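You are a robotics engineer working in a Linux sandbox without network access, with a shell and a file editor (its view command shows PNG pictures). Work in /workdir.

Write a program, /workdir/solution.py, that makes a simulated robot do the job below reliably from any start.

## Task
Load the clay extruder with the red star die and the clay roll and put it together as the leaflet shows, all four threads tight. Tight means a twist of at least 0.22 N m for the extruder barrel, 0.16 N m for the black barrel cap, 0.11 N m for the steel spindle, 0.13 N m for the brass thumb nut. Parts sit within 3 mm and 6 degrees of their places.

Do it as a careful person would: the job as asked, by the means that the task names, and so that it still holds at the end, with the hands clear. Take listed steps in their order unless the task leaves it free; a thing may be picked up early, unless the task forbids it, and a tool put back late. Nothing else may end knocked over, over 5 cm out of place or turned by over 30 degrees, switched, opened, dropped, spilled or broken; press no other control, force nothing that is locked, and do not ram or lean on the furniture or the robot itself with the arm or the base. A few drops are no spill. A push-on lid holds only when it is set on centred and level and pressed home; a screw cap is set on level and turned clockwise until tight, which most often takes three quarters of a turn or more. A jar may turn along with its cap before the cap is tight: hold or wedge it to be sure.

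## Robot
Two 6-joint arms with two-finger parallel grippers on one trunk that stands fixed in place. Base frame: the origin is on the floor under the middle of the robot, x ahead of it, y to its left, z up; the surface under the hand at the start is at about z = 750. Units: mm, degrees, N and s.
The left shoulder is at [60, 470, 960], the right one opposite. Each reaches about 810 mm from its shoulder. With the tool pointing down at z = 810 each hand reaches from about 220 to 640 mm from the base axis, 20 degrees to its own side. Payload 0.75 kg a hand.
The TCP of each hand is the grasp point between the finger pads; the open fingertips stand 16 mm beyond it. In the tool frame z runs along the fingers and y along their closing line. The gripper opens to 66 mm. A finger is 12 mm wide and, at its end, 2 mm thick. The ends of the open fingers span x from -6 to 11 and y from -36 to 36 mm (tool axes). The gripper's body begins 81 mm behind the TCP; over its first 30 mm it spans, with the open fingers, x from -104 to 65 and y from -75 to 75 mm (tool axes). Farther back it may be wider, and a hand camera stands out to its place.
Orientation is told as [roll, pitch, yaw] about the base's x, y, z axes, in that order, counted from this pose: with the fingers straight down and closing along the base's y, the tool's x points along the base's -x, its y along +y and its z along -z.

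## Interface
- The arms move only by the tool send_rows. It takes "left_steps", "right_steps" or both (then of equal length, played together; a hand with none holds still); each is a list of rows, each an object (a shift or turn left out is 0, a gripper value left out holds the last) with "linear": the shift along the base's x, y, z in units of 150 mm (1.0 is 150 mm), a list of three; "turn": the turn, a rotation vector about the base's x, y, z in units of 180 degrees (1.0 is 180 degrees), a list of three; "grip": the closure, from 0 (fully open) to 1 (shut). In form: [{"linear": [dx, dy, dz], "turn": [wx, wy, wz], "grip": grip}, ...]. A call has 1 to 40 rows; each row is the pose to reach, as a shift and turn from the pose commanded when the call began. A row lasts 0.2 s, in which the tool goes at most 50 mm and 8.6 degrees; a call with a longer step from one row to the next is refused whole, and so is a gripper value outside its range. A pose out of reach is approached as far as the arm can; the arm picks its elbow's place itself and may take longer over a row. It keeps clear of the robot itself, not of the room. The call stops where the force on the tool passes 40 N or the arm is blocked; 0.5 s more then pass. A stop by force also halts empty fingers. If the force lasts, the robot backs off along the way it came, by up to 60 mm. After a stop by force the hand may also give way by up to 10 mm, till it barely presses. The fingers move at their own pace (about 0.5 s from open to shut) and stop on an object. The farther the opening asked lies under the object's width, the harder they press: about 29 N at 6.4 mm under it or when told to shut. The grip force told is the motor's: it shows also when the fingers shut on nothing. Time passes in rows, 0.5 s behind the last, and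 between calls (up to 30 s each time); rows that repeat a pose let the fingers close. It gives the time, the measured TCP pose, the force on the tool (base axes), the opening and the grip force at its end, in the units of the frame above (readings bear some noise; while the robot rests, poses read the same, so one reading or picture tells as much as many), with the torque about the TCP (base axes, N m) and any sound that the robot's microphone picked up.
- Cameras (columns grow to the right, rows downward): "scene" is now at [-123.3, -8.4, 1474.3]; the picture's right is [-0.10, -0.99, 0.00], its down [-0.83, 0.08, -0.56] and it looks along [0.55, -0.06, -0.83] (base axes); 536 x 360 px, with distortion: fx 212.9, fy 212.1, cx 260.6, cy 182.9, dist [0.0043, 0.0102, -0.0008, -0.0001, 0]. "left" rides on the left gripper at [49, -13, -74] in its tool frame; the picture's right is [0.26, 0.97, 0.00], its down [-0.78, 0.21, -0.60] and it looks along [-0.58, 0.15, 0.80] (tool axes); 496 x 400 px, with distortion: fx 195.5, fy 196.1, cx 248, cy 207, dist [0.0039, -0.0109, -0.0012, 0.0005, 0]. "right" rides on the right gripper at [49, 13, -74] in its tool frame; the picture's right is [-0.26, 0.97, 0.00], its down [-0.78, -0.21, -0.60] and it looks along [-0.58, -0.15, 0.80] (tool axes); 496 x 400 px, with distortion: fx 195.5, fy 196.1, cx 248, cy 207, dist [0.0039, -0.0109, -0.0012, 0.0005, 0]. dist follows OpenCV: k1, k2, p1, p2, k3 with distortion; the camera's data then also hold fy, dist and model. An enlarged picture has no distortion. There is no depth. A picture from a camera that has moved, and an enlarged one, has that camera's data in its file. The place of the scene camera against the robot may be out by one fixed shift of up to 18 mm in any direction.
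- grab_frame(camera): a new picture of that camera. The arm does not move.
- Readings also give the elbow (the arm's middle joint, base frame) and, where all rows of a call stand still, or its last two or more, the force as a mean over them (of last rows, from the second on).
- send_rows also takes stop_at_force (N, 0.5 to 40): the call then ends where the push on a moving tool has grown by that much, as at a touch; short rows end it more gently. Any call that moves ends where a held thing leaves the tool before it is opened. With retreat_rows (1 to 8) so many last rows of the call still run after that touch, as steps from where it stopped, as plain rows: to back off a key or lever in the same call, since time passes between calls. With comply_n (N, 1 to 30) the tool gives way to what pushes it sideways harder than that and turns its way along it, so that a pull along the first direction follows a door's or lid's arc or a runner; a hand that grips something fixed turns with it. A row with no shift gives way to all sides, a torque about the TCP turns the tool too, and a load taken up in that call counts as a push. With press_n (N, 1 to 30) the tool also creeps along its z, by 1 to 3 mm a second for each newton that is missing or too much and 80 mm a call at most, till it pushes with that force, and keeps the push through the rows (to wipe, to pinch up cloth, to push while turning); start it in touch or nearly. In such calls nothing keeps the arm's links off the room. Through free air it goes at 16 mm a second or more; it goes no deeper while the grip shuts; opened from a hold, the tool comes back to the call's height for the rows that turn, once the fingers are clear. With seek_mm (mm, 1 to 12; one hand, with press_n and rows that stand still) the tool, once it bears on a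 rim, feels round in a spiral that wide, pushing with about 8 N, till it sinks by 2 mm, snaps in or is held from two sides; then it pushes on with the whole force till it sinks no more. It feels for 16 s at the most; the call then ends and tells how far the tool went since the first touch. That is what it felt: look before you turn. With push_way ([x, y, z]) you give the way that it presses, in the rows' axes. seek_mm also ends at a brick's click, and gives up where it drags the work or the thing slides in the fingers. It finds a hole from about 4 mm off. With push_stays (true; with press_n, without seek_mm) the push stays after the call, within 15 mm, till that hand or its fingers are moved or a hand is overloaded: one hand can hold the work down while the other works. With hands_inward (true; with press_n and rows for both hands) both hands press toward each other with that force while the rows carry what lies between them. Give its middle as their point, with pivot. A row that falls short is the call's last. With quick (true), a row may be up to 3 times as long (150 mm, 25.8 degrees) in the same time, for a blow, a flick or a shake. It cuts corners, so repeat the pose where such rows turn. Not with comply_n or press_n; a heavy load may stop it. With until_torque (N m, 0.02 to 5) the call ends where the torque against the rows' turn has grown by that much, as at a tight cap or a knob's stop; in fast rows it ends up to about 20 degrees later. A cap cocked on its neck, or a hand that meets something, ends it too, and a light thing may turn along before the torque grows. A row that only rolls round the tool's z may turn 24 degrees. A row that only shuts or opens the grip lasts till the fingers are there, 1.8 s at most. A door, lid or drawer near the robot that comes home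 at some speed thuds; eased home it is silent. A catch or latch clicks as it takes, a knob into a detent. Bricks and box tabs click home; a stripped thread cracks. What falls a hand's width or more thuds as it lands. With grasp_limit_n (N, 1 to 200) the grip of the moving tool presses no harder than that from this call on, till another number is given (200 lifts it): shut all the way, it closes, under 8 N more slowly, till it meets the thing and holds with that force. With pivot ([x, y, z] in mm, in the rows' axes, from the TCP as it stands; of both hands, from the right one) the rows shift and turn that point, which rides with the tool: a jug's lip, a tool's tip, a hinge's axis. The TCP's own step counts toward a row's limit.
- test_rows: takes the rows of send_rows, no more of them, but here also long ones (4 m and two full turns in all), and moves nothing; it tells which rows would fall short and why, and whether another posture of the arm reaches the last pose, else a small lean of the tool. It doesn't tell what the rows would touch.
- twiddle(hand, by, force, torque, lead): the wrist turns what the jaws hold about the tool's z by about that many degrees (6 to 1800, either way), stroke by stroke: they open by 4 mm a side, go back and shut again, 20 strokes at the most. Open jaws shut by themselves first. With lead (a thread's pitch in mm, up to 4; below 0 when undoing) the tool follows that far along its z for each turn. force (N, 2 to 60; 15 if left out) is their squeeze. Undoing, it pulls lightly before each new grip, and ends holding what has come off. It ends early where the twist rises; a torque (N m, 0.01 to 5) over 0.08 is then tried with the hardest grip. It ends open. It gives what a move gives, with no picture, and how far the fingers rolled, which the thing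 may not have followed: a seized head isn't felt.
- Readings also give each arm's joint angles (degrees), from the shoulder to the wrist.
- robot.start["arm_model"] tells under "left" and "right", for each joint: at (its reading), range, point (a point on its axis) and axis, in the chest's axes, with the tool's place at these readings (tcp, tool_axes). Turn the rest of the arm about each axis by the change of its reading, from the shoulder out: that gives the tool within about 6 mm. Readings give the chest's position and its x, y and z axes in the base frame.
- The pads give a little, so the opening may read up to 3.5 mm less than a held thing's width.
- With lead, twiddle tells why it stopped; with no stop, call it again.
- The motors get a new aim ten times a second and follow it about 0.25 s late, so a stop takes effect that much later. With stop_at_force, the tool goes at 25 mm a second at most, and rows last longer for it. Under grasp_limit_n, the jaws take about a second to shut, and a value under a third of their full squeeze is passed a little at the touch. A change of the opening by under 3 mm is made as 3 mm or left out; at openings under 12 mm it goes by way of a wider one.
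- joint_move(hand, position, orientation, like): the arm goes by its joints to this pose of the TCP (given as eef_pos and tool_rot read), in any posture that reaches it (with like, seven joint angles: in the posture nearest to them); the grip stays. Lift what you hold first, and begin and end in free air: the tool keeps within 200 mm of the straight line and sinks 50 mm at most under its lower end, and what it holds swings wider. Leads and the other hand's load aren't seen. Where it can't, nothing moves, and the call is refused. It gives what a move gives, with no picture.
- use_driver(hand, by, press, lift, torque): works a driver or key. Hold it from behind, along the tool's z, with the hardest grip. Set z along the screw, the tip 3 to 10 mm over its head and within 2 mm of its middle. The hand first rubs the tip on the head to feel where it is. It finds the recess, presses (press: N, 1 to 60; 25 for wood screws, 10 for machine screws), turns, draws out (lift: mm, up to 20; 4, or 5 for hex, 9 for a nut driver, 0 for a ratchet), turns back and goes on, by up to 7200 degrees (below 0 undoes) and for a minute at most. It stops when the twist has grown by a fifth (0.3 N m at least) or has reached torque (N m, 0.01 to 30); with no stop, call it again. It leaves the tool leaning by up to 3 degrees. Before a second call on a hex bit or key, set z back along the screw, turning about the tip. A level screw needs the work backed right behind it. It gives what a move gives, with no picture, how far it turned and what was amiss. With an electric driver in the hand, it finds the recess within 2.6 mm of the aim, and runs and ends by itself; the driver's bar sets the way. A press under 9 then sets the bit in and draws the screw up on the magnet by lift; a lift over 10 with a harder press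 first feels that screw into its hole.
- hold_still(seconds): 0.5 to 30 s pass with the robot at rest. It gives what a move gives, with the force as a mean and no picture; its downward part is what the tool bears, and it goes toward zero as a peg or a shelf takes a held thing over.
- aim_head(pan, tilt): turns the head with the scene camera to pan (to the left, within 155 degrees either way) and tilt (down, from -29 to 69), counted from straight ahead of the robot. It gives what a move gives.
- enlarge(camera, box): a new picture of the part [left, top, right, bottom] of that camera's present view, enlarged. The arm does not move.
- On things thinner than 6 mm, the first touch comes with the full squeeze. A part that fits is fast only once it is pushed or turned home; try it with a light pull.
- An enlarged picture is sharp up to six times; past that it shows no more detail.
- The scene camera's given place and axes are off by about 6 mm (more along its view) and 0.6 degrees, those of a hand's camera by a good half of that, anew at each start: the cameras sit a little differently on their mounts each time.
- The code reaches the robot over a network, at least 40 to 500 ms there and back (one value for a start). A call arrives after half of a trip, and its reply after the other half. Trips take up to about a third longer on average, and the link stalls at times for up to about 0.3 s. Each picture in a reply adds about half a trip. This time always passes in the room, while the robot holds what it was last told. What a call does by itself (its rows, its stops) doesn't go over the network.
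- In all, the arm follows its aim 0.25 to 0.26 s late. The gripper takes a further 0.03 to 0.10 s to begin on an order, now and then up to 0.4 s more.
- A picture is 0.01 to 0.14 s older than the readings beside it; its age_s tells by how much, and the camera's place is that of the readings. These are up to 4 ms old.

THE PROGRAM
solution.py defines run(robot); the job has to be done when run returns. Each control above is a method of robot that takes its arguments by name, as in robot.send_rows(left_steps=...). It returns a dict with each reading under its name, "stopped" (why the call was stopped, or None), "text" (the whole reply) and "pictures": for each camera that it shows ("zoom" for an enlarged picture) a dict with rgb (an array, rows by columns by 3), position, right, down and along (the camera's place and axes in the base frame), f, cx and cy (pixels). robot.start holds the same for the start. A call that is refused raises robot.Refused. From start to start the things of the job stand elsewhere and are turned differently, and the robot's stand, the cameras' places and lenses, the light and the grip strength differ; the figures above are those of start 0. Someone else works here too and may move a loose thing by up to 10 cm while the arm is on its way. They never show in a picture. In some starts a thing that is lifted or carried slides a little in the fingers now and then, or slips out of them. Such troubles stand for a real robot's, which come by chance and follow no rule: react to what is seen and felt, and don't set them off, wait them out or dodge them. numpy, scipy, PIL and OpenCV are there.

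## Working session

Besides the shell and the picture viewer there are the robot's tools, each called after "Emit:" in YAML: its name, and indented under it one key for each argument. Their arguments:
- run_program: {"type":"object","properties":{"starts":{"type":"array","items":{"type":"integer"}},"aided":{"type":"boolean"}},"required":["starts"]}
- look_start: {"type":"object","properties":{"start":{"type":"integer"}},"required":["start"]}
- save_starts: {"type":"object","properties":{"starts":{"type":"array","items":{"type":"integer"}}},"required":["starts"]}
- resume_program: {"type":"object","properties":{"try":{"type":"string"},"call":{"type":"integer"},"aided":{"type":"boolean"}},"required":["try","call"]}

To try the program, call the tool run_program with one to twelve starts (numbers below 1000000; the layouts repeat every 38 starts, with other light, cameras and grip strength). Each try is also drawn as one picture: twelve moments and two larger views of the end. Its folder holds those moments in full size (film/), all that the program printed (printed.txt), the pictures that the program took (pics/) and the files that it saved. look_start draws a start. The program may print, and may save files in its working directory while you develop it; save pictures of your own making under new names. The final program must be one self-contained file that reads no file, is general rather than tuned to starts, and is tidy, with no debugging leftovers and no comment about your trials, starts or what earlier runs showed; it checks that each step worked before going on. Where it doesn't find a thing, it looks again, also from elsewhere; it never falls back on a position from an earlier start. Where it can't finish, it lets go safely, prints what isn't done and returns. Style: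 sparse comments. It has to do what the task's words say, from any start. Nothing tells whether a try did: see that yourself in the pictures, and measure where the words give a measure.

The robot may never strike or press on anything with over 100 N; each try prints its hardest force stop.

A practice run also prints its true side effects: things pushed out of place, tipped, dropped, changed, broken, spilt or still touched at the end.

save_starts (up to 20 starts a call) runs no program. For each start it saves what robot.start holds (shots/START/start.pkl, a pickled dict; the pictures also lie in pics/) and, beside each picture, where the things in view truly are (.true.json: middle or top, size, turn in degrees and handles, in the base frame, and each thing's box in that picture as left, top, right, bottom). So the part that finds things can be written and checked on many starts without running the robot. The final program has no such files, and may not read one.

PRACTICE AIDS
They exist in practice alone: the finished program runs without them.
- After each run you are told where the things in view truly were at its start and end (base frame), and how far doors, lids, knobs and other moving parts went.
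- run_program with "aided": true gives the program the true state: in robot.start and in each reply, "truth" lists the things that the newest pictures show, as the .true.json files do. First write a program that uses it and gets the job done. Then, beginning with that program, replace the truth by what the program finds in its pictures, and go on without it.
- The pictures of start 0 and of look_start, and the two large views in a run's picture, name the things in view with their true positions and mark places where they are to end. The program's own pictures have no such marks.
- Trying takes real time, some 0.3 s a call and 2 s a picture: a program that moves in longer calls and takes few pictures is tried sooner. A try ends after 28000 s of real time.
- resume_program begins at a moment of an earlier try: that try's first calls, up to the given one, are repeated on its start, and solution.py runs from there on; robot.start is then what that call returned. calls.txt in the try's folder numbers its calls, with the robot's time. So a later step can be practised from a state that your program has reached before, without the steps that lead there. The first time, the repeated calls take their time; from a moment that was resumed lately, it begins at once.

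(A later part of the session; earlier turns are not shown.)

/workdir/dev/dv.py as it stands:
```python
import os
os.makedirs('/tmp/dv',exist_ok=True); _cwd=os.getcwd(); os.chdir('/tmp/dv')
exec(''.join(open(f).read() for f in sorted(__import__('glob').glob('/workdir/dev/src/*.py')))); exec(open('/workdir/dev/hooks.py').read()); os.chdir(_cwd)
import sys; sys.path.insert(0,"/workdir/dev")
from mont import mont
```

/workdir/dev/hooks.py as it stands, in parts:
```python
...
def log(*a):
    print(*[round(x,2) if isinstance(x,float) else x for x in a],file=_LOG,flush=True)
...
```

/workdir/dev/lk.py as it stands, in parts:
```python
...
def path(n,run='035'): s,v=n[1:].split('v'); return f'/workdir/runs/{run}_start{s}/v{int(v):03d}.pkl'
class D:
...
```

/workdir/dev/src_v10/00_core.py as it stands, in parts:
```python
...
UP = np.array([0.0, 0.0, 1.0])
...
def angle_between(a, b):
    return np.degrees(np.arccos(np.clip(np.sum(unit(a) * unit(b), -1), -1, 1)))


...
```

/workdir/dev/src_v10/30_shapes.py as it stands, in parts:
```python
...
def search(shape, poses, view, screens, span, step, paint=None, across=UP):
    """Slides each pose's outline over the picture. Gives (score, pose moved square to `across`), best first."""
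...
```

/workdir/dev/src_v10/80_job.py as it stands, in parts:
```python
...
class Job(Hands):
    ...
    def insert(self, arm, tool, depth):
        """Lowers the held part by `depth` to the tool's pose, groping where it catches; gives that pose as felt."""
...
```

View /tmp/m1.png

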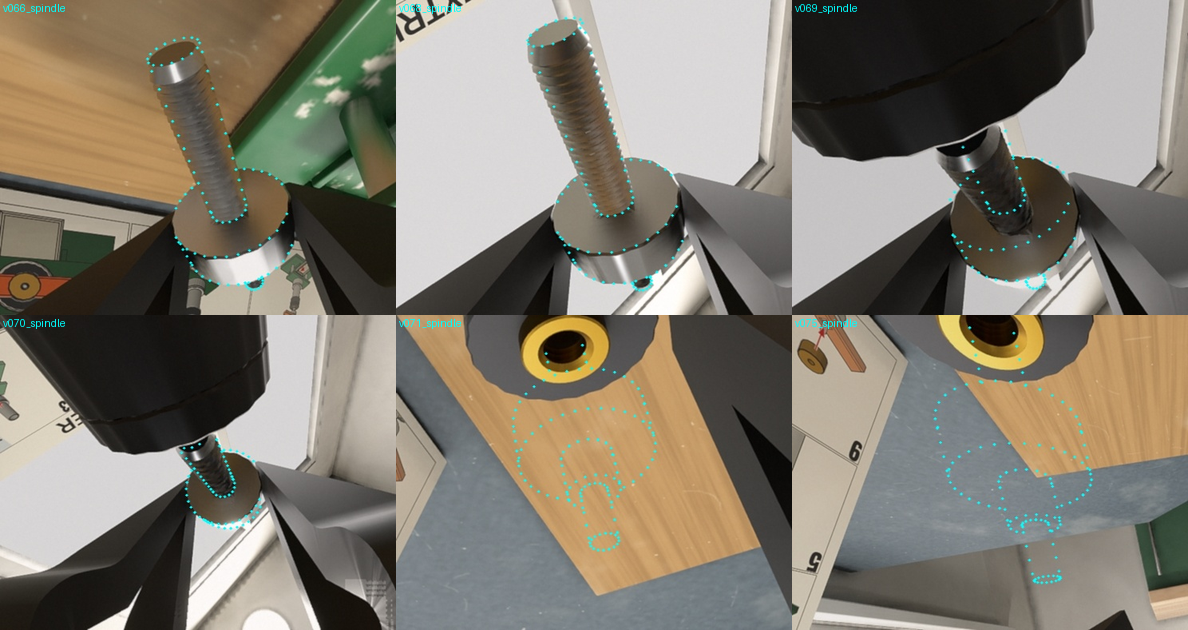

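```bash
cd /workdir/runs; cat > /tmp/rest.py <<'E'
import glob,re,sys
for f in sorted(glob.glob('/workdir/runs/04[0-6]_*/log.txt')+glob.glob('/workdir/runs/03[5-9]_*/log.txt')):
    L=open(f).read().split('\n')
    for i,l in enumerate(L):
        if re.match(r'\d+\|\d+ rest ',l):
            looks=[]
            j=i-1
            while ' look ' in L[j]: looks.insert(0,L[j]); j-=1
            if len(looks)>1 or 'tilt0' not in l and int(re.search(r'tilt(\d+)',l).group(1) if 'tilt' in l else 0)>6:
                print(f.split('/')[3], ' | '.join(' '.join(re.sub(r'\[.*','',x).split()[2:]) for x in looks), '||', l.split(' ',2)[2])
E
python3 /tmp/rest.py | cut -c1-220; cat ../dev/dev.py
```

```text
035_start0 v35 piston 0.77 | v36 piston 0.86 wide || [-2.96  0.66  1.52] 7.88 T(0,0) z141-166 yaw-66 tilt1
035_start0 v98 catch slide 0.78 | v99 catch slide 0.72 wide || [-3.26  2.97  0.49] 0.85 T(-14,0) z12-28 yaw-84 tilt0
035_start13 v16 barrel 0.78 | v17 barrel 0.76 wide || [-0.96  0.73  1.09] 0.69 T(0,0) z68-161 yaw-180 tilt0
035_start13 v36 piston 0.63 | v37 piston 0.73 wide || [ 2.47  0.66 -1.78] 4.56 T(1,0) z140-164 yaw171 tilt0
035_start16 v26 clay roll 0.77 | v27 clay roll 0.83 wide || [ 4.98  0.4  13.52] 8.27 T(-1,1) z125-183 yaw44 tilt3
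035_start16 v30 clay roll 0.68 | v31 clay roll 0.83 wide || [ 5.28  3.33 10.61] 5.94 T(-1,0) z123-181 yaw87 tilt2
035_start16 v51 piston 0.73 | v52 piston 0.68 wide || [-4.22 -0.16  2.72] 6.82 T(-1,1) z141-168 yaw-69 tilt4
035_start16 v72 spindle 0.0 | v73 spindle 0.63 wide || [-27.53   6.87  -0.75] 59.84 T(0,0) z171-242 yaw-177 tilt0
035_start16 v159 catch slide 0.78 | v160 catch slide 0.86 wide || [-26.7    0.23   1.12] 0.24 T(-11,1) z12-41 yaw85 tilt7
035_start16 v163 catch slide 0.8 | v164 catch slide 0.89 wide || [-21.16   0.5    1.5 ] 0.49 T(-5,1) z12-42 yaw86 tilt7
035_start16 v166 catch slide 0.8 || [-25.2   -3.14   1.06] 0.41 T(-11,-2) z12-41 yaw85 tilt7
035_start17 v36 piston 0.47 | v37 piston 0.63 wide || [-4.92 -0.73  3.25] 18.45 T(0,0) z140-164 yaw-122 tilt0
035_start17 v46 piston 0.0 | v47 piston 0.62 wide || [ 0.69 -0.02 -0.97] 0.21 T(0,0) z140-166 yaw35 tilt3
035_start17 v66 spindle 0.0 | v67 spindle 0.41 wide || [0.95 1.43 5.77] 0.07 T(0,0) z171-242 yaw-111 tilt0
035_start17 v71 spindle 0.0 | v72 spindle 0.0 wide || [ 2.02 -0.75  9.01] 0.15 T(1,3) z170-245 yaw-112 tilt6
035_start17 v76 spindle 0.0 | v77 spindle 0.0 wide || [ 1.58 -4.01  9.39] 0.65 T(-1,0) z170-243 yaw-110 tilt2
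035_start17 v86 spindle 0.78 | v87 spindle 0.82 wide || [-0.11 -0.37  1.61] 1.51 T(0,0) z171-242 yaw-160 tilt0
035_start18 v7 red star die 0.88 || [ 0.07 -0.03  5.54] 10.91 T(1,-2) z66-92 yaw33 tilt11
035_start18 v21 red star die 1.0 || [0.46 0.99 9.2 ] 7.5 T(2,-1) z71-95 yaw-127 tilt8
035_start18 v66 piston 0.69 | v67 piston 0.58 wide || [-1.9   0.4   1.12] 5.68 T(-1,1) z141-165 yaw137 tilt0
035_start18 v99 handle bar 0.77 | v100 handle bar 0.79 wide || [ 0.84  0.13 -0.55] 0.82 T(0,0) z212-226 yaw-106 tilt1
035_start18 v150 catch slide 0.9 || [22.26  0.58 -0.46] 2.51 T(3,-2) z12-45 yaw88 tilt9
035_start18 v154 catch slide 0.8 | v155 catch slide 0.79 wide || [19.66 -0.24 -0.18] 0.4 T(3,-2) z12-39 yaw88 tilt6
035_start18 v164 catch slide 0.98 || [19.35  0.68  1.49] 0.98 T(4,1) z13-42 yaw-90 tilt7
035_start18 v168 catch slide 0.74 | v169 catch slide 0.9 wide || [ 0.73  0.44 -1.21] 0.49 T(-15,1) z12-28 yaw-91 tilt0
035_start18 v191 catch slide 0.88 || [19.16  1.88  0.28] 2.34 T(15,-1) z12-41 yaw-90 tilt7
035_start18 v194 catch slide 0.87 || [18.36  0.95  0.27] 2.9 T(15,-1) z12-42 yaw-91 tilt7
035_start18 v197 catch slide 0.88 || [19.26  0.95  1.26] 2.77 T(16,-2) z13-42 yaw-91 tilt7
035_start18 v208 catch slide 0.64 | v209 catch slide 0.62 wide || [-2.92 -1.63 -0.55] 0.49 T(-15,-1) z12-29 yaw-90 tilt0
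035_start18 v221 catch slide 0.73 | v222 catch slide 0.68 wide || [-4.81  1.75 -0.84] 0.78 T(-15,2) z12-29 yaw-91 tilt1
035_start19 v41 piston 0.8 | v42 piston 0.57 wide || [-2.25  0.18  0.46] 5.89 T(0,0) z140-165 yaw-59 tilt2
035_start4 v49 piston 0.62 | v50 piston 0.55 wide || [-2.53 -0.45  0.19] 6.97 T(0,0) z140-164 yaw77 tilt1
035_start5 v47 piston 0.66 | v48 piston 0.6 wide || [-1.97  0.94  0.66] 4.98 T(0,0) z140-164 yaw96 tilt1
035_start6 v35 piston 0.6 | v36 piston 0.59 wide || [-2.03 -0.29  1.41] 7.67 T(1,0) z140-164 yaw96 tilt0
035_start6 v69 handle bar 0.79 | v70 handle bar 0.67 wide || [ 0.31 -0.03  2.35] 0.12 T(1,0) z214-229 yaw59 tilt2
035_start6 v105 catch slide 0.9 || [-16.85  -0.33   7.23] 9.04 T(-4,-1) z12-44 yaw-94 tilt8
035_start6 v119 catch slide 0.8 | v120 catch slide 0.66 wide || [-4.5  -1.51  1.09] 2.34 T(-15,-2) z12-28 yaw-90 tilt0
035_start7 v36 piston 0.44 | v37 piston 0.45 wide || [-0.18 -0.31 -0.58] 0.1 T(0,0) z140-165 yaw7 tilt1
035_start7 v98 catch slide 0.67 | v99 catch slide 0.89 wide || [ 9.26 -2.3  -4.09] 4.73 T(38,-9) z12-30 yaw-103 tilt1
035_start9 v43 clay roll 0.79 | v44 clay roll 0.84 wide || [1.01 0.11 8.45] 0.49 T(0,0) z122-179 yaw-27 tilt1
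036_start1 v35 piston 0.73 | v36 piston 0.95 wide || [-1.35  0.87  2.73] 2.15 T(1,0) z142-167 yaw149 tilt1
036_start1 v57 spindle 0.75 | v58 spindle 0.81 wide || [0.22 2.33 0.36] 0.22 T(0,0) z171-242 yaw-178 tilt0
036_start11 v46 piston 0.0 | v47 piston 0.98 wide || [-0.5   0.97  4.87] 3.36 T(0,0) z140-165 yaw-87 tilt1
036_start12 v43 piston 0.58 | v44 piston 0.58 wide || [ 0.71  0.04 -0.37] 0.48 T(0,0) z141-165 yaw-101 tilt0
036_start14 v38 piston 0.55 | v39 piston 0.87 wide || [-2.76 -1.06  3.03] 4.95 T(-1,1) z140-165 yaw-72 tilt0
036_start14 v77 handle bar 0.75 | v78 handle bar 0.88 wide || [ 1.81 -0.73  0.71] 4.98 T(0,0) z211-232 yaw123 tilt5
036_start16 v35 piston 0.49 | v36 piston 0.65 wide || [ 0.54  1.01 -1.32] 0.32 T(-1,1) z140-164 yaw-67 tilt0
036_start18 v55 piston 0.55 | v56 piston 0.76 wide || [ 1.35  0.52 -0.83] 0.3 T(0,0) z140-164 yaw-28 tilt1
036_start18 v114 catch slide 0.78 | v115 catch slide 0.93 wide || [ 1.58 -1.11  0.12] 0.43 T(-15,-1) z12-29 yaw88 tilt0
036_start2 v35 piston 0.61 | v36 piston 0.58 wide || [ 0.1   0.35 -0.51] 2.65 T(-1,1) z139-168 yaw5 tilt7
036_start2 v73 handle bar 0.79 | v74 handle bar 0.86 wide || [ 0.78 -0.19  0.49] 0.57 T(0,0) z211-230 yaw42 tilt4
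036_start2 v94 catch slide 0.79 | v95 catch slide 0.83 wide || [-0.1   1.82 -0.12] 0.96 T(-15,1) z12-28 yaw-91 tilt0
036_start4 v36 piston 0.58 | v37 piston 0.64 wide || [-3.3  -2.3   1.36] 5.2 T(0,0) z140-167 yaw76 tilt5
036_start7 v36 piston 0.54 | v37 piston 0.84 wide || [-3.46  0.1   1.64] 1.17 T(0,-1) z140-165 yaw3 tilt1
036_start7 v95 catch slide 0.63 | v96 catch slide 0.79 wide || [ 5.8  -0.05  1.9 ] 0.81 T(18,-4) z14-31 yaw-103 tilt1
036_start7 v109 catch slide 0.82 || [0.97 0.35 9.47] 8.91 T(19,-7) z13-45 yaw-106 tilt7
036_start8 v54 spindle 0.6 | v55 spindle 0.85 wide || [-27.48  -0.91   6.09] 30.17 T(-8,-9) z167-248 yaw-148 tilt28
036_start8 v76 handle bar 0.71 | v77 handle bar 0.86 wide || [-0.73 -0.48 -0.56] 0.54 T(-1,0) z212-226 yaw-37 tilt1
036_start9 v115 catch slide 0.73 | v116 catch slide 0.75 wide || [-5.41 -1.33 -0.7 ] 0.5 T(-15,-1) z12-28 yaw90 tilt0
036_start9 v137 catch slide 0.78 | v138 catch slide 0.73 wide || [-1.73 -2.   -1.32] 0.9 T(-14,-1) z12-28 yaw90 tilt0
037_start38 v36 piston 0.56 | v37 piston 0.83 wide || [-0.41 -0.94  1.76] 1.04 T(0,0) z140-164 yaw-66 tilt0
037_start38 v96 catch slide 0.79 | v97 catch slide 0.85 wide || [-1.41  1.6  -0.69] 2.08 T(-15,2) z12-28 yaw-89 tilt0
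037_start43 v35 piston 0.64 | v36 piston 0.81 wide || [-2.62  0.54  1.25] 5.68 T(1,0) z140-165 yaw97 tilt1
037_start43 v55 spindle 0.79 | v56 spindle 0.88 wide || [-1.17  0.26  1.33] 1.49 T(-1,0) z171-242 yaw-95 tilt0
037_start43 v75 handle bar 0.77 | v76 handle bar 0.76 wide || [ 1.28  0.02 -0.07] 0.32 T(0,0) z211-226 yaw177 tilt2
037_start44 v39 piston 0.7 | v40 piston 0.66 wide || [-2.95  0.25  1.09] 9.73 T(-1,1) z140-164 yaw148 tilt1
037_start44 v96 catch slide 0.59 | v97 catch slide 0.87 wide || [ 25.54  -0.39 -12.93] 5.09 T(-14,1) z12-28 yaw-90 tilt0
037_start44 v100 catch slide 0.57 | v101 catch slide 0.59 wide || [27.46 -2.01  4.26] 4.18 T(-15,1) z20-44 yaw-89 tilt4
037_start48 v27 clay roll 0.73 | v28 clay roll 0.77 wide || [-0.66  1.35  2.05] 0.69 T(0,-1) z125-181 yaw-126 tilt1
037_start48 v37 piston 0.55 | v38 piston 0.75 wide || [ 1.07 -0.34 -1.31] 0.72 T(0,0) z140-164 yaw77 tilt0
037_start51 v35 piston 0.68 | v36 piston 0.95 wide || [-0.63  0.54  2.56] 0.44 T(0,0) z140-165 yaw117 tilt0
037_start53 v17 barrel 0.61 | v18 barrel 0.7 wide || [7.45 1.57 6.36] 10.14 T(-6,4) z66-167 yaw173 tilt7
037_start53 v41 piston 0.73 | v42 piston 0.76 wide || [-4.58  0.06  0.77] 8.84 T(0,-1) z140-164 yaw-148 tilt1
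037_start53 v111 catch slide 0.87 || [-17.14   1.38  -2.42] 0.44 T(-2,0) z12-42 yaw88 tilt7
037_start54 v38 piston 0.71 | v39 piston 1.0 wide || [-0.24  0.35  1.61] 1.01 T(1,0) z142-167 yaw16 tilt1
037_start55 v35 piston 0.61 | v36 piston 0.94 wide || [-0.7  -0.64  4.91] 3.81 T(1,-1) z140-164 yaw-122 tilt1
037_start57 v49 piston 0.55 | v50 piston 0.68 wide || [ 0.76  0.13 -1.49] 0.7 T(-1,1) z140-164 yaw-53 tilt0
039_start130 v26 clay roll 0.77 | v27 clay roll 0.75 wide || [0.95 1.53 2.55] 0.23 T(1,0) z124-181 yaw39 tilt1
039_start130 v36 piston 0.58 | v37 piston 0.69 wide || [-0.23  0.22 -0.77] 3.19 T(1,0) z139-166 yaw-69 tilt4
039_start130 v80 handle bar 0.47 | v81 handle bar 0.81 wide || [ 6.17  4.55 25.1 ] 27.09 T(1,10) z212-276 yaw-178 tilt29
039_start130 v96 handle bar 0.69 | v97 handle bar 0.61 wide || [ -1.91   3.   -11.14] 2.73 T(-1,-2) z203-258 yaw0 tilt23
039_start39 v36 piston 0.59 | v37 piston 0.84 wide || [-3.59 -0.09  1.83] 2.24 T(-1,0) z141-165 yaw149 tilt0
039_start40 v35 piston 0.55 | v36 piston 0.74 wide || [ 0.8   0.41 -0.58] 0.25 T(-1,0) z141-165 yaw9 tilt1
039_start41 v35 piston 0.68 | v36 piston 0.9 wide || [-2.37  1.02  0.08] 7.38 T(0,1) z140-164 yaw160 tilt0
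039_start41 v92 catch slide 0.75 | v93 catch slide 0.87 wide || [ 1.24 -0.78 -0.77] 0.7 T(-14,-1) z12-28 yaw90 tilt0
039_start42 v36 piston 0.44 | v37 piston 0.79 wide || [ 0.84 -0.33  2.05] 1.67 T(0,0) z140-165 yaw66 tilt1
039_start46 v36 piston 0.58 | v37 piston 0.55 wide || [ 0.21 -0.43 -1.16] 0.57 T(0,-1) z140-164 yaw-52 tilt0
039_start49 v45 piston 0.61 | v46 piston 0.84 wide || [-0.74  0.76  2.07] 0.59 T(-1,0) z140-165 yaw18 tilt1
039_start49 v66 spindle 0.77 | v67 spindle 0.91 wide || [1.7  0.32 0.62] 0.47 T(0,0) z171-242 yaw-145 tilt0
039_start50 v74 handle bar 0.8 | v75 handle bar 0.75 wide || [-0.11  0.18 -0.4 ] 0.46 T(0,0) z211-227 yaw144 tilt3
039_start52 v36 piston 0.66 | v37 piston 0.82 wide || [-1.56  2.5   2.54] 8.53 T(-1,0) z141-166 yaw-137 tilt1
039_start92 v26 clay roll 0.74 | v27 clay roll 0.74 wide || [-0.15  0.8   2.16] 2.03 T(1,0) z124-181 yaw116 tilt2
039_start92 v36 piston 0.55 | v37 piston 0.55 wide || [ 0.78 -0.05  0.08] 2.78 T(-1,1) z140-166 yaw-73 tilt3
039_start94 v16 barrel 0.8 | v17 barrel 0.8 wide || [-1.07  1.21  0.69] 1.11 T(0,0) z68-161 yaw119 tilt0
039_start94 v36 piston 0.58 | v37 piston 0.94 wide || [-2.55 -0.47  1.9 ] 3.25 T(0,0) z141-166 yaw-27 tilt1
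039_start95 v35 piston 0.55 | v36 piston 0.55 wide || [ 0.45  0.72 -1.23] 0.33 T(-1,0) z140-164 yaw-54 tilt0
039_start95 v72 handle bar 0.8 | v73 handle bar 0.56 wide || [-0.19  0.66  5.05] 9.35 T(0,0) z212-225 yaw56 tilt0
040_start81 v36 piston 0.72 | v37 piston 0.81 wide || [-1.69  2.01  1.37] 3.69 T(1,0) z141-166 yaw96 tilt0
040_start83 v39 piston 0.55 | v40 piston 0.8 wide || [-2.26  0.15  2.29] 3.7 T(0,0) z140-164 yaw3 tilt0
040_start89 v76 handle bar 0.78 | v77 handle bar 0.91 wide || [-0.35 -0.34  0.43] 0.43 T(0,0) z214-233 yaw-12 tilt4
040_start93 v35 piston 0.8 | v36 piston 0.97 wide || [-1.71  1.57  1.62] 4.11 T(1,0) z142-167 yaw-123 tilt1
041_start121 v35 piston 0.0 | v36 piston 0.81 wide || [-2.9   1.    3.28] 4.98 T(0,0) z140-164 yaw4 tilt0
041_start127 v46 piston 0.64 | v47 piston 0.87 wide || [-0.8   0.68  3.5 ] 3.96 T(0,-1) z140-164 yaw171 tilt0
041_start132 v35 piston 0.55 | v36 piston 0.86 wide || [-3.66  0.19  1.56] 3.72 T(0,1) z141-165 yaw138 tilt0
041_start132 v68 handle bar 0.77 | v69 handle bar 0.8 wide || [1.57 3.75 1.82] 1.49 T(0,0) z212-226 yaw-1 tilt1
041_start87 v46 piston 0.51 | v47 piston 0.91 wide || [-1.2   2.1   2.21] 2.3 T(0,1) z140-164 yaw18 tilt0
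041_start87 v66 spindle 0.77 | v67 spindle 0.75 wide || [ 2.27 -0.42  0.63] 0.44 T(0,0) z171-242 yaw-145 tilt0
041_start87 v80 handle bar 0.78 | v81 handle bar 0.9 wide || [ 0.79  0.29 -1.19] 0.4 T(0,0) z213-226 yaw-145 tilt2
043_start130 v26 clay roll 0.8 | v27 clay roll 0.83 wide || [3.56 1.02 3.43] 3.77 T(0,0) z123-180 yaw39 tilt2
043_start130 v36 piston 0.69 | v37 piston 0.8 wide || [-2.78 -0.17  0.48] 7.32 T(-1,0) z140-165 yaw-75 tilt2
043_start49 v44 piston 0.58 | v45 piston 0.94 wide || [-0.49  1.9   5.36] 1.14 T(1,0) z140-164 yaw18 tilt0
043_start49 v65 spindle 0.74 | v66 spindle 0.91 wide || [ 1.08 -1.38  0.31] 0.35 T(0,0) z171-242 yaw-144 tilt0
044_start132 v38 piston 0.55 | v39 piston 0.92 wide || [-2.94  0.56  3.64] 4.59 T(0,0) z140-166 yaw139 tilt3
044_start87 v44 piston 0.56 | v45 piston 0.9 wide || [0.17 1.94 4.36] 4.16 T(0,0) z140-164 yaw18 tilt0
046_start127 v37 piston 0.73 | v38 piston 0.94 wide || [-2.6  -0.38  0.47] 8.03 T(-1,1) z140-165 yaw170 tilt0
046_start130 v35 piston 0.7 | v36 piston 0.63 wide || [-2.51  0.62  0.4 ] 7.29 T(-1,1) z140-164 yaw-68 tilt1
046_start41 v35 piston 0.63 | v36 piston 0.93 wide || [-0.17  0.29  3.91] 3.23 T(1,0) z140-164 yaw166 tilt0
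046_start48 v30 clay roll 0.68 | v31 clay roll 0.68 wide || [5.92 1.17 0.34] 6.75 T(1,-1) z126-182 yaw119 tilt1
046_start48 v69 spindle 0.6 | v70 spindle 0.8 wide || [ 1.22 -0.32  2.81] 0.8 T(-4,0) z170-249 yaw-128 tilt25
046_start49 v46 piston 0.49 | v47 piston 0.85 wide || [0.37 0.4  2.64] 0.88 T(0,0) z140-165 yaw79 tilt1
046_start76 v37 piston 0.63 | v38 piston 0.73 wide || [-2.9   0.22  1.69] 7.19 T(0,0) z140-165 yaw-16 tilt1
046_start76 v58 spindle 0.78 | v59 spindle 0.88 wide || [-3.35  0.2  -0.05] 5.37 T(0,0) z171-242 yaw-89 tilt0
046_start82 v36 piston 0.59 | v37 piston 0.66 wide || [-2.68 -0.37  0.37] 7.52 T(0,1) z140-164 yaw147 tilt0
046_start82 v71 handle bar 0.67 | v72 handle bar 0.72 wide || [-0.18 -0.06 -0.14] 0.62 T(0,0) z211-228 yaw61 tilt3
046_start85 v38 piston 0.0 | v39 piston 0.86 wide || [-3.34 -1.53  4.12] 5.09 T(0,0) z141-165 yaw42 tilt0
046_start91 v36 piston 0.74 | v37 piston 0.77 wide || [0.13 1.19 1.34] 2.38 T(-1,0) z141-166 yaw-148 tilt1
046_start91 v74 handle bar 0.75 | v75 handle bar 0.96 wide || [-0.8   0.98  0.12] 1.29 T(1,0) z214-227 yaw-64 tilt1
046_start92 v26 clay roll 0.76 | v27 clay roll 0.78 wide || [2.61 0.83 3.19] 0.97 T(1,0) z127-183 yaw44 tilt0
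046_start92 v36 piston 0.55 | v37 piston 0.55 wide || [ 0.52  0.79 -1.04] 0.85 T(-1,1) z140-164 yaw-67 tilt0
NAMES={STAND:'extruder stand',DIE:'red star die',BARREL:'extruder barrel',CLAY:'red clay roll',PISTON:'brass piston',CAP:'black barrel cap',SPINDLE:'steel spindle',HANDLE:'orange handle bar',NUT:'brass thumb nut',SLIDE:'white catch slide',BLUE_DIE:'blue round die',YELLOW_DIE:'yellow square die'}
JOB=[None]; PICS=[0]; _SV=[]
def true_place(link,board,kind):
    t=link.truth[NAMES[kind]]; T=truth_pose(link,board,NAMES[kind])
    if kind is SLIDE: T=T@spin(2,90)
    tilt=t.get('tilt',0)
    if tilt>60: T=T@spin(1,-tilt if kind is SPINDLE else tilt)
    return T@pose(-kind.shape.middle)
def truth(h,kind,cam='scene'):
    if not h.link.robot.start.get('truth'): return ''
    h.link.truth.pop(NAMES[kind],None); h.link.shoot(cam); t=h.link.truth.get(NAMES[kind]); s=h.link.truth['extruder stand']
    return 'unseen' if t is None else f"T({t['centre'][0]-s['centre'][0]:.0f},{t['centre'][1]-s['centre'][1]:.0f}) z{t['foot_top_z'][0]-760:.0f}-{t['foot_top_z'][1]-760:.0f} yaw{t['yaw']:.0f} tilt{t['tilt']}"
def note(*a):
    h=JOB[0]
    if a[0]=='survey':
        k,sc,T=a[1:]; d=''
        if T is not None and NAMES[k] in getattr(h.link,'truth',{}):
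            e=norm((carry(T,k.shape.middle)-carry(true_place(h.link,h.board,k),k.shape.middle))); d=f'[{e:.0f}]' if e>4 else ''
        _SV.append(f"{k.name.split()[-1][:3]}{sc:.2f}{d}"); return
    if _SV: log('survey',*_SV); _SV.clear()
    log(f"{getattr(h.link,'count',0)}|{h.link.state['time_s']:.0f}" if h else '',*[x.name if isinstance(x,Kind) else x for x in a])
def snap(view,items,tag,screens=()):
    cv2.imwrite(f'v{PICS[0]:03d}_{tag}.jpg',overlay(view,items,screens=screens)[...,::-1]); PICS[0]+=1
import sys
_look,_find=Hands.look,Look.find
def _l(self,camera,kind,*a,**k):
    L=_look(self,camera,kind,*a,**k); L.kind=kind; L.n=PICS[0]; PICS[0]+=1; L.by=sys._getframe(1).f_code.co_name; L.finds=[]
    v=copy.copy(L.view); L.plain=v
    if L.by in('find_square','seen_in_place'): cv2.imwrite(f'v{L.n:03d}_{kind.name.split()[-1]}.jpg',v.rgb[...,::-1]); dump((v,L.screens,kind,L.by,L.across,L.axes,[],dict(self.room.places)),f'v{L.n:03d}.pkl')
    L.places=dict(self.room.places)
    return L
def _fi(L,shape,guesses,span,spread):
    s,T=_find(L,shape,guesses,span,spread)
    if hasattr(L,'n'):
        kind=next(k for k in (L.kind,*NAMES) if k.shape is shape)
        note('look',f'v{L.n}',kind,round(s,2),*(['wide'] if len(guesses)>20 else [turn_between(guesses[0],T).round(1)]),(carry(T,shape.middle)-carry(guesses[0],shape.middle)).round(1))
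        L.finds.append((kind,np.array(guesses[:40]),span,spread,s,T))
        best=max(L.finds,key=lambda f:f[4])
        cv2.imwrite(f'v{L.n:03d}_{L.kind.name.split()[-1]}.jpg',overlay(L.view,[(best[0].shape,best[5])],screens=L.screens)[...,::-1])
        dump((L.plain,L.screens,L.kind,L.by,L.across,L.axes,L.finds,L.places),f'v{L.n:03d}.pkl')
    return s,T
Hands.look,Look.find=_l,_fi
_Sinit=Survey.__init__
def _si(self,room,view,wood):
    _Sinit(self,room,view,wood); cv2.imwrite(f'v{PICS[0]:03d}_survey.jpg',view.rgb[...,::-1]); dump((copy.copy(view).__dict__.__class__({k:v for k,v in view.__dict__.items() if k not in('shading','fields')}),wood,room.frame,list(room.fixed),dict(room.places),list(JOB[0].built) if JOB[0] else [],getattr(JOB[0].link,'truth',None) if JOB[0] else None),f's{PICS[0]:03d}.pkl'); PICS[0]+=1
Survey.__init__=_si
def save(h,name): dump((h.link,h),name+'.pkl'); note('SAVED',name)
def cont(robot,f):
    h=resume(robot,'/workdir/runs/'+f+'.pkl')[1]; JOB[0]=h; return h
```

```bash
cd /workdir/dev; cat lk.py; cat > /tmp/rest2.py <<'E'
import sys; sys.path.insert(0,'/workdir/dev')
from lk import *
import glob,re
for f in sorted(glob.glob('/workdir/runs/04[0-6]_*/log.txt')+glob.glob('/workdir/runs/03[6-9]_*/log.txt')):
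    L=open(f).read().split('\n')
    for i,l in enumerate(L):
        if re.match(r'\d+\|\d+ rest ',l) and 'wide' in L[i-1] and 'slide' not in L[i-1]:
            n=int(re.search(r' v(\d+) ',L[i-1]).group(1)); d=f[:-7]
            try: a=D(d+f'v{n-1:03d}.pkl'); b=D(d+f'v{n:03d}.pkl')
            except Exception as e: print('x',f,e); continue
            fa,fb=a[6][-1],b[6][-1]
            ta,tb=angle_between(fa[5][:3,2],UP),angle_between(fb[5][:3,2],UP)
            if tb>9 or ta>9: print(f.split('/')[3],n,fa[0].name,f'{fa[4]:.2f} {ta:.0f} | {fb[4]:.2f} {tb:.0f} | d {fb[4]-fa[4]:.2f}',l.split('T(')[-1])
E
python3 /tmp/rest2.py
```

```text
exec(open('/workdir/dev/dv.py').read()); exec(open('/workdir/dev/dev.py').read())
import glob,collections,re
note=lambda *a:None
def dumps(pat='035_*',kind=None):
    for f in sorted(glob.glob(f'/workdir/runs/{pat}/v*.pkl')):
        if kind is None or glob.glob(f[:-4]+'_'+kind+'.jpg'): yield f
def short(f): p=f.split('/'); return p[-2].replace('_start','s')[3:]+'v'+p[-1][1:4]
def path(n,run='035'): s,v=n[1:].split('v'); return f'/workdir/runs/{run}_start{s}/v{int(v):03d}.pkl'
class D:
    def __init__(s,f):
        s.f=f; s.name=short(f); s.view,s.screens,s.kind,s.by,s.across,s.axes,s.finds,s.places=load(f); s.look=Look(s.view,s.screens,s.across,s.axes)
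        s.support,s.T=max([f[4:] for f in s.finds],key=first) if s.finds else (0,None)
def show(items,cols=5,scale=0.6,out='/tmp/m1.png'):
    """items: (view,[(shape,T)],screens,label)"""
    ims=[]
    for v,it,sc,label in items:
        im=overlay(v,it,screens=sc)[...,::-1].copy()
        im=cv2.resize(im,(int(496*scale),int(496*scale*items[0][0].size[1]/items[0][0].size[0])),interpolation=cv2.INTER_AREA)
        cv2.putText(im,label,(3,13),0,0.42,(0,0,0),3); cv2.putText(im,label,(3,13),0,0.42,(255,255,255),1); ims.append(im)
    while len(ims)%cols: ims.append(0*ims[0])
    cv2.imwrite(out,np.vstack([np.hstack(ims[i:i+cols]) for i in range(0,len(ims),cols)]))Traceback (most recent call last):
  File "/tmp/rest2.py", line 11, in <module>
    fa,fb=a[6][-1],b[6][-1]
          ~^^^
TypeError: 'D' object is not subscriptable
```

```bash
cd /workdir/dev; sed -i 's/a\[6\]\[-1\],b\[6\]\[-1\]/a.finds[-1],b.finds[-1]/' /tmp/rest2.py; python3 /tmp/rest2.py
```

```text
036_start16 36 piston 0.49 8 | 0.65 27 | d 0.16 -1,1) z140-164 yaw-67 tilt0
036_start7 37 piston 0.54 10 | 0.84 1 | d 0.30 0,-1) z140-165 yaw3 tilt1
036_start8 55 spindle 0.60 8 | 0.85 30 | d 0.25 -8,-9) z167-248 yaw-148 tilt28
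037_start44 40 piston 0.70 10 | 0.66 0 | d -0.04 -1,1) z140-164 yaw148 tilt1
037_start53 18 barrel 0.61 10 | 0.70 6 | d 0.09 -6,4) z66-167 yaw173 tilt7
037_start55 36 piston 0.61 10 | 0.94 4 | d 0.33 1,-1) z140-164 yaw-122 tilt1
039_start130 37 piston 0.58 3 | 0.69 20 | d 0.12 1,0) z139-166 yaw-69 tilt4
039_start130 81 handle bar 0.47 1 | 0.81 27 | d 0.34 1,10) z212-276 yaw-178 tilt29
039_start39 37 piston 0.59 10 | 0.84 2 | d 0.25 -1,0) z141-165 yaw149 tilt0
039_start95 73 handle bar 0.80 9 | 0.56 1 | d -0.24 0,0) z212-225 yaw56 tilt0
046_start48 70 spindle 0.60 1 | 0.80 24 | d 0.20 -4,0) z170-249 yaw-128 tilt25
```

```bash
cd /workdir/runs/046_start130; grep -n "TROUBLE\|SAVED" log.txt | cut -c1-200; awk '/SAVED cap/,/SAVED spindle/' log.txt | grep -v settle | cut -c1-220
```

```text
28:86|122 SAVED start
54:141|168 SAVED die
117:257|392 SAVED barrel
148:321|454 SAVED roll
178:381|506 SAVED piston
232:483|698 SAVED cap
296:616|973 TROUBLE the spindle is not where it should be screw/find_axis Trouble
321:683|1049 SAVED spindle
351:749|1108 SAVED bar
440:901|1468 SAVED nut
496:1016|1600 SAVED slide
483|698 SAVED cap
484|698 look v49 spindle 0.28 [ 0.1 -0.  -0. ] [ 3.4 -2.8 -2.3]
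484|698 absent spindle 0.28
survey sta0.75 die1.25 die1.23 spi1.14 bar1.07 sli0.92 nut0.92
492|698 plan spindle 16.7 4.37 right 0 [-0. 25. 43.] [ 414.68 -139.27  799.9 ]
496|716 look v51 spindle 0.8 [-0.5 -0.1 -0.5] [ 3.6  0.6 -1. ]
496|716 look v51 spindle 0.81 wide [ 1.8 -0.1 -0.1]
502|726 shut 11.5 22.1
503|728 lift 3.61
506|730 look v52 spindle 0.84 [ 0.6 -4.  -0.9] [2.2 2.7 4. ]
510|734 look v53 spindle 0.89 [-3.7  1.6 -0.3] [ 0.1 -1.9 -0.6]
survey sta0.75 die1.25 die1.23 bar1.11 spi1.03 sli0.93 nut0.90
526|747 plan spindle 7.07 4.37 right -90 [-8.   0.  45.5] None
530|755 look v55 spindle 0.72 [ 0.1  0.1 -0.7] [ 1.2 -1.1 -3.5]
530|755 look v55 spindle 0.67 wide [ 1.5 -1.  -2.3]
536|764 shut 27.9 22.1
537|766 lift 1.26
540|768 look v56 spindle 0.85 [-0.  -0.1  0.8] [-0.5 -1.1  2.5]
543|772 look v57 barrel cap 0.83 [-0.  0. -0.] [ 1.2 -0.5  0.8]
543|772 placing 2.82 [ 34.72  52.71  60.52 -49.47 -33.59  45.06]
549|777 look v58 spindle 0.89 [ 0.1  0.8 -0. ] [-0.4 -0.1 -0.5]
549|777 short 0.0
551|780 over [ 0.06 -0.58 13.29] [-0.57  0.27 -0.1 ]
552|781 down 0 [ 0.77 -0.33 12.1 ] [ 0.2  -0.33 -0.25] [0.2 0.4 5.6]
553|785 down 1 [-0.26 -0.46  6.2 ] [-0.6   0.16 -0.35] [-11.8  -8.4   3. ]
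554|786 down 0 [0.67 0.25 2.3 ] [ 0.17 -0.29 -0.16] [1.6 0.4 4.9]
555|787 down 0 [0.6  0.34 2.26] [ 0.33 -0.44 -0.17] [1.6 1.2 5.4]
558|789 look v59 spindle 0.91 [ 4.6 -2.5  0. ] [-0.1 -0.1 -0.1]
559|789 rest [ 3.7  -0.29  2.32] 5.51 T(-1,-2) z170-245 yaw175 tilt5
563|796 strokes left -90 5.78 90 [ 55.3   57.89  51.3   78.94 -61.14 -68.  ] [ 25.24  59.04  48.96 -80.24 -62.34  69.6 ]
570|807 look v60 spindle 0.71 [-0.  0. -0.] [ 0.7  0.3 -0.1]
575|819 stroke 1298.01 28.8 0.17 0.0 [-0.59 -1.37  0.1 ] 
576|827 stroke 1208.01 29.0 0.17 0.0 [-0.57 -0.76  0.57] 
577|835 stroke 1118.01 29.0 0.14 0.0 [-0.46 -0.56 -0.06] 
578|843 stroke 1028.01 29.0 0.13 -0.04 [-0.26 -0.17  0.53] 
579|851 stroke 938.01 29.0 0.1 -0.06 [-0.31 -0.32  0.37] 
580|859 stroke 848.01 29.0 0.19 0.05 [-0.31 -0.24  0.04] 
581|867 stroke 758.01 29.0 0.0 -0.16 [-0.2  -0.82 -0.08] 
582|875 stroke 668.01 29.0 0.18 0.04 [-0.17 -0.33 -0.14] 
583|883 stroke 578.01 29.0 0.19 0.03 [-0.01 -0.54  0.46] 
584|891 stroke 488.01 29.0 0.19 0.02 [ 0.03 -0.52  0.12] 
585|899 stroke 398.01 29.0 0.21 0.04 [-0.04  0.08  0.09] 
586|908 stroke 308.01 29.0 0.21 0.04 [ 0.06 -0.33  0.04] 
587|916 stroke 218.01 29.0 0.2 0.03 [ 0.22 -0.55 -0.14] 
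588|924 stroke 128.01 29.0 0.24 0.06 [ 0.24 -0.65  0.09] 
589|932 stroke 38.01 29.0 0.23 0.05 [ 0.08 -0.52  0.44] 
590|938 stroke 28.01 29.0 0.15 -0.04 [-1.24 -0.17 -0.81] 
592|939 stroke 18.01 29.0 0.1 -0.08 [-0.8  -0.32 -0.59] T(0,0) z165-236 yaw-160 tilt0
594|941 stroke 8.01 29.0 0.23 0.05 [-0.65 -0.48 -0.63] T(0,0) z165-236 yaw-170 tilt0
596|942 stroke -1.99 29.0 0.29 0.1 [-0.28 -0.4  -0.5 ] T(0,0) z165-236 yaw-179 tilt0
598|944 stroke -11.99 29.2 0.26 0.08 [ 0.29 -0.63 -0.43] T(0,0) z165-236 yaw173 tilt0
600|946 stroke -21.99 29.4 0.27 0.09 [ 0.11 -0.63 -0.44] T(0,0) z165-236 yaw173 tilt0
602|947 stroke -31.99 29.0 0.32 0.14 [ 0.12 -0.83 -0.75] T(0,0) z165-236 yaw173 tilt0
604|949 stroke -41.99 29.0 0.42 0.24 [ 0.48 -0.95 -0.76] T(0,0) z165-236 yaw173 tilt0
606|956 stroke -106.99 28.8 0.33 0.15 [-5.88 -9.38  0.08] T(0,0) z165-236 yaw168 tilt0
608|962 stroke -171.99 26.2 0.29 0.1 [-17.76 -21.66  -0.19] T(-1,0) z165-236 yaw158 tilt0
616|973 look v61 spindle 0.26 [ 0. -0. -0.] [-0.5  0.2 -0.1]
616|973 TROUBLE the spindle is not where it should be screw/find_axis Trouble
survey sta0.80 die1.25 die1.23 bar1.07 sli0.93 nut0.90
628|980 fallen? spindle 0.26
628|980 strokes left -52 5.62 70 [ 52.07  49.86  41.36 -43.14  55.84  60.13] [ 32.94  48.32  44.27  42.47  53.07 -58.93]
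632|994 look v63 spindle 0.75 [-0. -0. -0.] [-2.3  0.9 -0. ]
638|1002 stroke -10.0 29.2 0.35 0.16 [ 0.22 -0.44  3.07] T(-1,0) z165-236 yaw158 tilt0
640|1004 stroke -20.0 29.4 0.12 -0.06 [ 0.2  -0.4   2.87] T(0,0) z165-236 yaw158 tilt0
642|1006 stroke -30.0 29.0 0.26 0.08 [ 0.69 -0.53  3.01] T(0,0) z165-236 yaw158 tilt0
644|1007 stroke -40.0 29.0 0.15 -0.03 [ 1.02 -0.82  2.88] T(1,0) z165-236 yaw158 tilt0
646|1009 stroke -50.0 29.0 0.38 0.2 [ 0.67 -0.45  2.84] T(1,0) z165-236 yaw158 tilt0
648|1010 stroke -60.0 29.4 0.31 0.14 [ 0.93 -0.38  2.97] T(1,0) z165-236 yaw158 tilt0
650|1012 stroke -70.0 29.2 0.18 0.01 [0.6  0.57 2.83] T(1,0) z165-236 yaw158 tilt0
652|1018 stroke -80.0 29.2 0.41 0.23 [ 1.12 -0.73  0.04] T(0,0) z165-236 yaw158 tilt0
654|1019 stroke -90.0 29.4 0.31 0.13 [ 0.58 -0.72 -0.24] T(0,0) z165-236 yaw158 tilt0
656|1021 stroke -100.0 29.0 0.3 0.12 [-0.27  0.12 -0.22] T(1,0) z165-236 yaw158 tilt0
658|1022 stroke -110.0 29.0 0.24 0.06 [ 0.36 -0.37  0.13] T(1,0) z165-236 yaw158 tilt0
660|1029 stroke -175.0 29.4 0.26 0.08 [ 0.64 -0.27  1.52] T(0,0) z165-236 yaw157 tilt0
662|1036 stroke -240.0 29.4 0.28 0.1 [0.69 0.15 1.16] T(1,0) z165-236 yaw157 tilt0
669|1044 look v64 spindle 0.72 [ 0. -0. -0.] [ 1.2 -0.2 -0.2]
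672|1046 square 0.91 -7.72 -23.96 T(0,0) z165-236 yaw157 tilt0
survey sta0.87 die1.25 die1.23 bar1.09 sli0.98 nut0.86
682|1049 look v67 spindle 0.9 [-0. -0. -0.] [-2.2 -0.1  0. ]
683|1049 inspect spindle 0.9 [ 0.97 -1.91  0.05] 7.71 T(0,0) z165-236 yaw157 tilt0
683|1049 SAVED spindle
```

```bash
cd /workdir/runs; for d in 046_*; do echo "== $d"; awk '/SAVED bar$/,/SAVED nut/' $d/log.txt | grep "strokes\|TROUBLE" | cut -c1-60; awk '/SAVED bar$/,/SAVED nut/' $d/log.txt | grep " stroke " | tail -7 | cut -c1-120; done
```

```text
== 046_start127
738|1032 strokes left -40 4.0 120 [ 52.44  37.27  53.48 -38.
779|1210 stroke -50.0 26.0 0.31 0.11 [ 0.78  1.26 -0.93] T(0,0) z225-238 yaw-29 tilt0
781|1211 stroke -60.0 25.4 0.42 0.22 [ 0.83  1.93 -0.7 ] T(0,0) z225-238 yaw-29 tilt0
783|1217 stroke -70.0 26.0 0.28 0.08 [ 0.11  0.26 -1.04] T(0,0) z225-238 yaw-29 tilt0
785|1220 stroke -135.0 25.7 0.28 0.08 [ 1.1  -0.08 -0.44] T(0,0) z225-238 yaw-30 tilt0
787|1227 stroke -200.0 25.7 0.32 0.12 [1.   0.01 0.17] T(0,0) z225-238 yaw-30 tilt0
789|1233 stroke -265.0 25.7 0.19 -0.01 [1.1  0.   0.18] T(0,0) z225-238 yaw-30 tilt0
791|1239 stroke -330.0 25.7 0.22 0.02 [0.77 0.67 0.2 ] T(0,0) z225-238 yaw-31 tilt0
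== 046_start130
806|1176 strokes left -52 6.3 70 [ 51.86  48.    39.71 -40.5
874|1428 stroke -120.0 26.0 0.29 0.13 [ 0.08 -0.48 -0.49] T(0,0) z225-238 yaw21 tilt0
876|1430 stroke -130.0 25.8 0.3 0.14 [-0.24  0.97 -0.49] T(0,0) z225-238 yaw21 tilt0
878|1435 stroke -140.0 26.0 0.34 0.18 [-1.17 -0.47 -0.73] T(0,0) z225-238 yaw21 tilt0
880|1440 stroke -205.0 26.0 0.25 0.09 [-0.05  0.09  0.53] T(0,0) z225-238 yaw21 tilt0
882|1447 stroke -270.0 26.0 0.27 0.11 [-0.03  0.2   0.02] T(0,0) z225-238 yaw21 tilt0
884|1454 stroke -335.0 26.0 0.22 0.06 [-0.13  0.69  0.35] T(0,0) z225-238 yaw20 tilt0
886|1460 stroke -400.0 26.0 0.21 0.05 [-0.04  0.38  0.02] T(0,0) z225-238 yaw20 tilt0
== 046_start41
686|923 strokes left -28 3.63 120 [ 47.37  31.31  59.42 -26.
732|1102 stroke -70.0 25.9 0.31 0.13 [-0.61  0.94 -0.19] T(0,0) z225-238 yaw84 tilt0
734|1108 stroke -80.0 25.5 0.23 0.05 [0.49 0.07 0.88] T(0,0) z225-238 yaw84 tilt0
736|1110 stroke -90.0 25.8 0.39 0.21 [-0.09 -0.16  0.73] T(0,0) z225-238 yaw84 tilt0
738|1113 stroke -155.0 25.6 0.27 0.09 [-0.66 -0.02  0.28] T(0,0) z225-238 yaw84 tilt0
740|1120 stroke -220.0 25.8 0.3 0.12 [-0.48 -0.16 -0.74] T(0,0) z225-238 yaw83 tilt0
742|1126 stroke -285.0 25.8 0.31 0.13 [-0.58  0.03  0.35] T(0,0) z225-238 yaw83 tilt0
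744|1132 stroke -350.0 25.6 0.34 0.16 [-0.85  0.18  0.32] T(0,0) z225-238 yaw83 tilt0
== 046_start48
== 046_start49
769|1178 strokes right 0 2.62 120 [ 20.38   7.79  90.58   0.
808|1366 TROUBLE the thumb nut is not between the fingers sc
820|1373 strokes right 15 2.97 120 [ 26.91  13.64  83.6  -12
831|1395 stroke -60.0 25.9 0.37 0.25 [-0.28  0.6   0.16] T(0,0) z225-238 yaw-34 tilt0
833|1397 stroke -70.0 26.2 0.28 0.16 [-0.16  0.17 -0.12] T(0,0) z225-238 yaw-34 tilt0
835|1398 stroke -80.0 25.9 0.3 0.18 [-0.26  0.1  -0.3 ] T(0,0) z225-238 yaw-34 tilt0
837|1402 stroke -145.0 25.9 0.37 0.25 [ 0.24  0.06 -0.88] T(0,0) z225-238 yaw-34 tilt0
839|1409 stroke -210.0 25.9 0.37 0.25 [-1.97 -0.54 -0.71] T(0,0) z225-238 yaw-34 tilt0
841|1416 stroke -275.0 25.9 0.34 0.22 [-0.39  0.17 -0.57] T(0,0) z225-238 yaw-35 tilt0
843|1422 stroke -340.0 25.9 0.34 0.22 [-0.5   0.16 -0.39] T(0,0) z225-238 yaw-35 tilt0
== 046_start76
702|983 strokes left -40 4.45 90 [ 55.9   37.01  53.57 -34.6
755|1187 stroke -72.48 25.5 0.28 0.09 [-0.41  0.1  -0.67] T(0,0) z225-238 yaw94 tilt0
757|1188 stroke -82.48 25.7 0.37 0.18 [ 0.14  0.01 -0.71] T(0,0) z225-238 yaw94 tilt0
759|1190 stroke -92.48 25.9 0.28 0.09 [ 0.37 -0.1  -0.63] T(0,0) z225-238 yaw94 tilt0
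761|1196 stroke -157.48 25.5 0.28 0.09 [ 0.06 -0.17  0.01] T(0,0) z225-238 yaw93 tilt0
763|1202 stroke -222.48 25.5 0.33 0.14 [0.15 0.62 0.42] T(0,0) z225-238 yaw93 tilt0
765|1208 stroke -287.48 25.5 0.27 0.08 [-0.09  0.91  0.62] T(0,0) z225-238 yaw93 tilt0
767|1215 stroke -352.48 25.5 0.32 0.13 [0.25 0.22 0.32] T(0,0) z225-238 yaw93 tilt0
== 046_start82
668|1028 strokes left -40 4.5 90 [ 55.48  39.24  50.2  -34.6
712|1228 stroke -32.27 25.4 0.43 0.26 [ 0.05  0.8  -0.4 ] T(0,0) z225-238 yaw176 tilt0
714|1230 stroke -42.27 25.6 0.34 0.17 [ 0.23  0.58 -0.42] T(0,0) z225-238 yaw176 tilt0
716|1232 stroke -52.27 25.8 0.43 0.26 [ 0.27  1.67 -0.45] T(0,0) z225-238 yaw176 tilt0
718|1239 stroke -117.27 25.4 0.38 0.2 [0.23 0.54 0.55] T(0,0) z225-238 yaw175 tilt0
720|1246 stroke -182.27 25.4 0.35 0.18 [0.13 0.47 0.06] T(0,0) z225-238 yaw175 tilt0
722|1253 stroke -247.27 25.4 0.26 0.09 [-0.37  1.35  0.46] T(0,0) z225-238 yaw174 tilt0
724|1259 stroke -312.27 25.4 0.39 0.22 [-0.18  1.24  0.86] T(0,0) z225-238 yaw174 tilt0
== 046_start85
761|1404 strokes left -40 5.03 70 [ 46.9   36.91  54.22 -31.
812|1660 stroke -40.0 25.9 0.43 0.25 [-0.91 -0.47 -0.15] T(0,0) z225-238 yaw82 tilt0
814|1663 stroke -50.0 25.9 0.35 0.17 [-0.87 -0.36 -0.41] T(0,0) z225-238 yaw82 tilt0
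816|1666 stroke -60.0 25.5 0.39 0.21 [-0.75 -0.84 -0.13] T(0,0) z225-238 yaw81 tilt0
818|1674 stroke -125.0 25.5 0.39 0.21 [-0.89 -0.5   0.14] T(0,0) z225-238 yaw81 tilt0
820|1681 stroke -190.0 25.5 0.38 0.2 [-0.79 -0.6   0.14] T(0,0) z225-238 yaw80 tilt0
822|1689 stroke -255.0 25.5 0.37 0.19 [-0.78 -0.61  0.42] T(0,0) z225-238 yaw80 tilt0
824|1697 stroke -320.0 25.5 0.41 0.23 [-0.78 -0.27 -0.3 ] T(0,0) z225-238 yaw79 tilt0
== 046_start91
695|990 strokes left -40 5.04 70 [ 46.22  36.78  54.11 -29.5
744|1218 stroke -29.86 25.5 0.25 0.09 [-0.83 -0.45  0.  ] T(1,0) z225-238 yaw39 tilt0
746|1220 stroke -39.86 25.5 0.46 0.3 [-0.59 -0.21 -0.17] T(1,0) z225-238 yaw30 tilt0
748|1226 stroke -49.86 25.9 0.48 0.32 [-1.7  -0.17 -0.24] T(1,0) z225-238 yaw25 tilt0
750|1231 stroke -114.86 25.9 0.36 0.2 [-0.65 -1.17  1.07] T(1,0) z225-238 yaw24 tilt0
752|1238 stroke -179.86 25.9 0.36 0.2 [-0.41 -0.85 -0.14] T(1,0) z225-238 yaw24 tilt0
754|1245 stroke -244.86 25.9 0.38 0.22 [-0.76 -0.48  0.29] T(0,0) z225-238 yaw23 tilt0
756|1252 stroke -309.86 25.9 0.42 0.26 [-0.69 -0.52 -0.03] T(1,0) z225-238 yaw23 tilt0
== 046_start92
742|1416 strokes left -52 6.59 50 [ 46.    45.92  43.57 -34.
812|1720 stroke -70.0 25.8 0.19 0.04 [ 0.39 -0.52 -0.22] T(0,1) z225-238 yaw10 tilt0
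814|1722 stroke -80.0 25.5 0.35 0.2 [ 0.14 -0.56 -0.04] T(0,0) z225-238 yaw9 tilt0
816|1724 stroke -90.0 25.5 0.28 0.13 [0.19 0.01 0.05] T(0,0) z225-238 yaw9 tilt0
818|1731 stroke -140.0 25.5 0.26 0.11 [ 0.46 -0.6   1.25] T(0,0) z225-238 yaw9 tilt0
820|1738 stroke -190.0 25.5 0.22 0.07 [0.09 0.42 0.41] T(0,0) z225-238 yaw9 tilt0
822|1744 stroke -240.0 25.5 0.23 0.08 [ 0.46 -0.71  0.46] T(0,0) z225-238 yaw9 tilt0
824|1751 stroke -290.0 25.5 0.25 0.1 [ 0.56 -0.21 -0.19] T(0,0) z225-238 yaw9 tilt0
```

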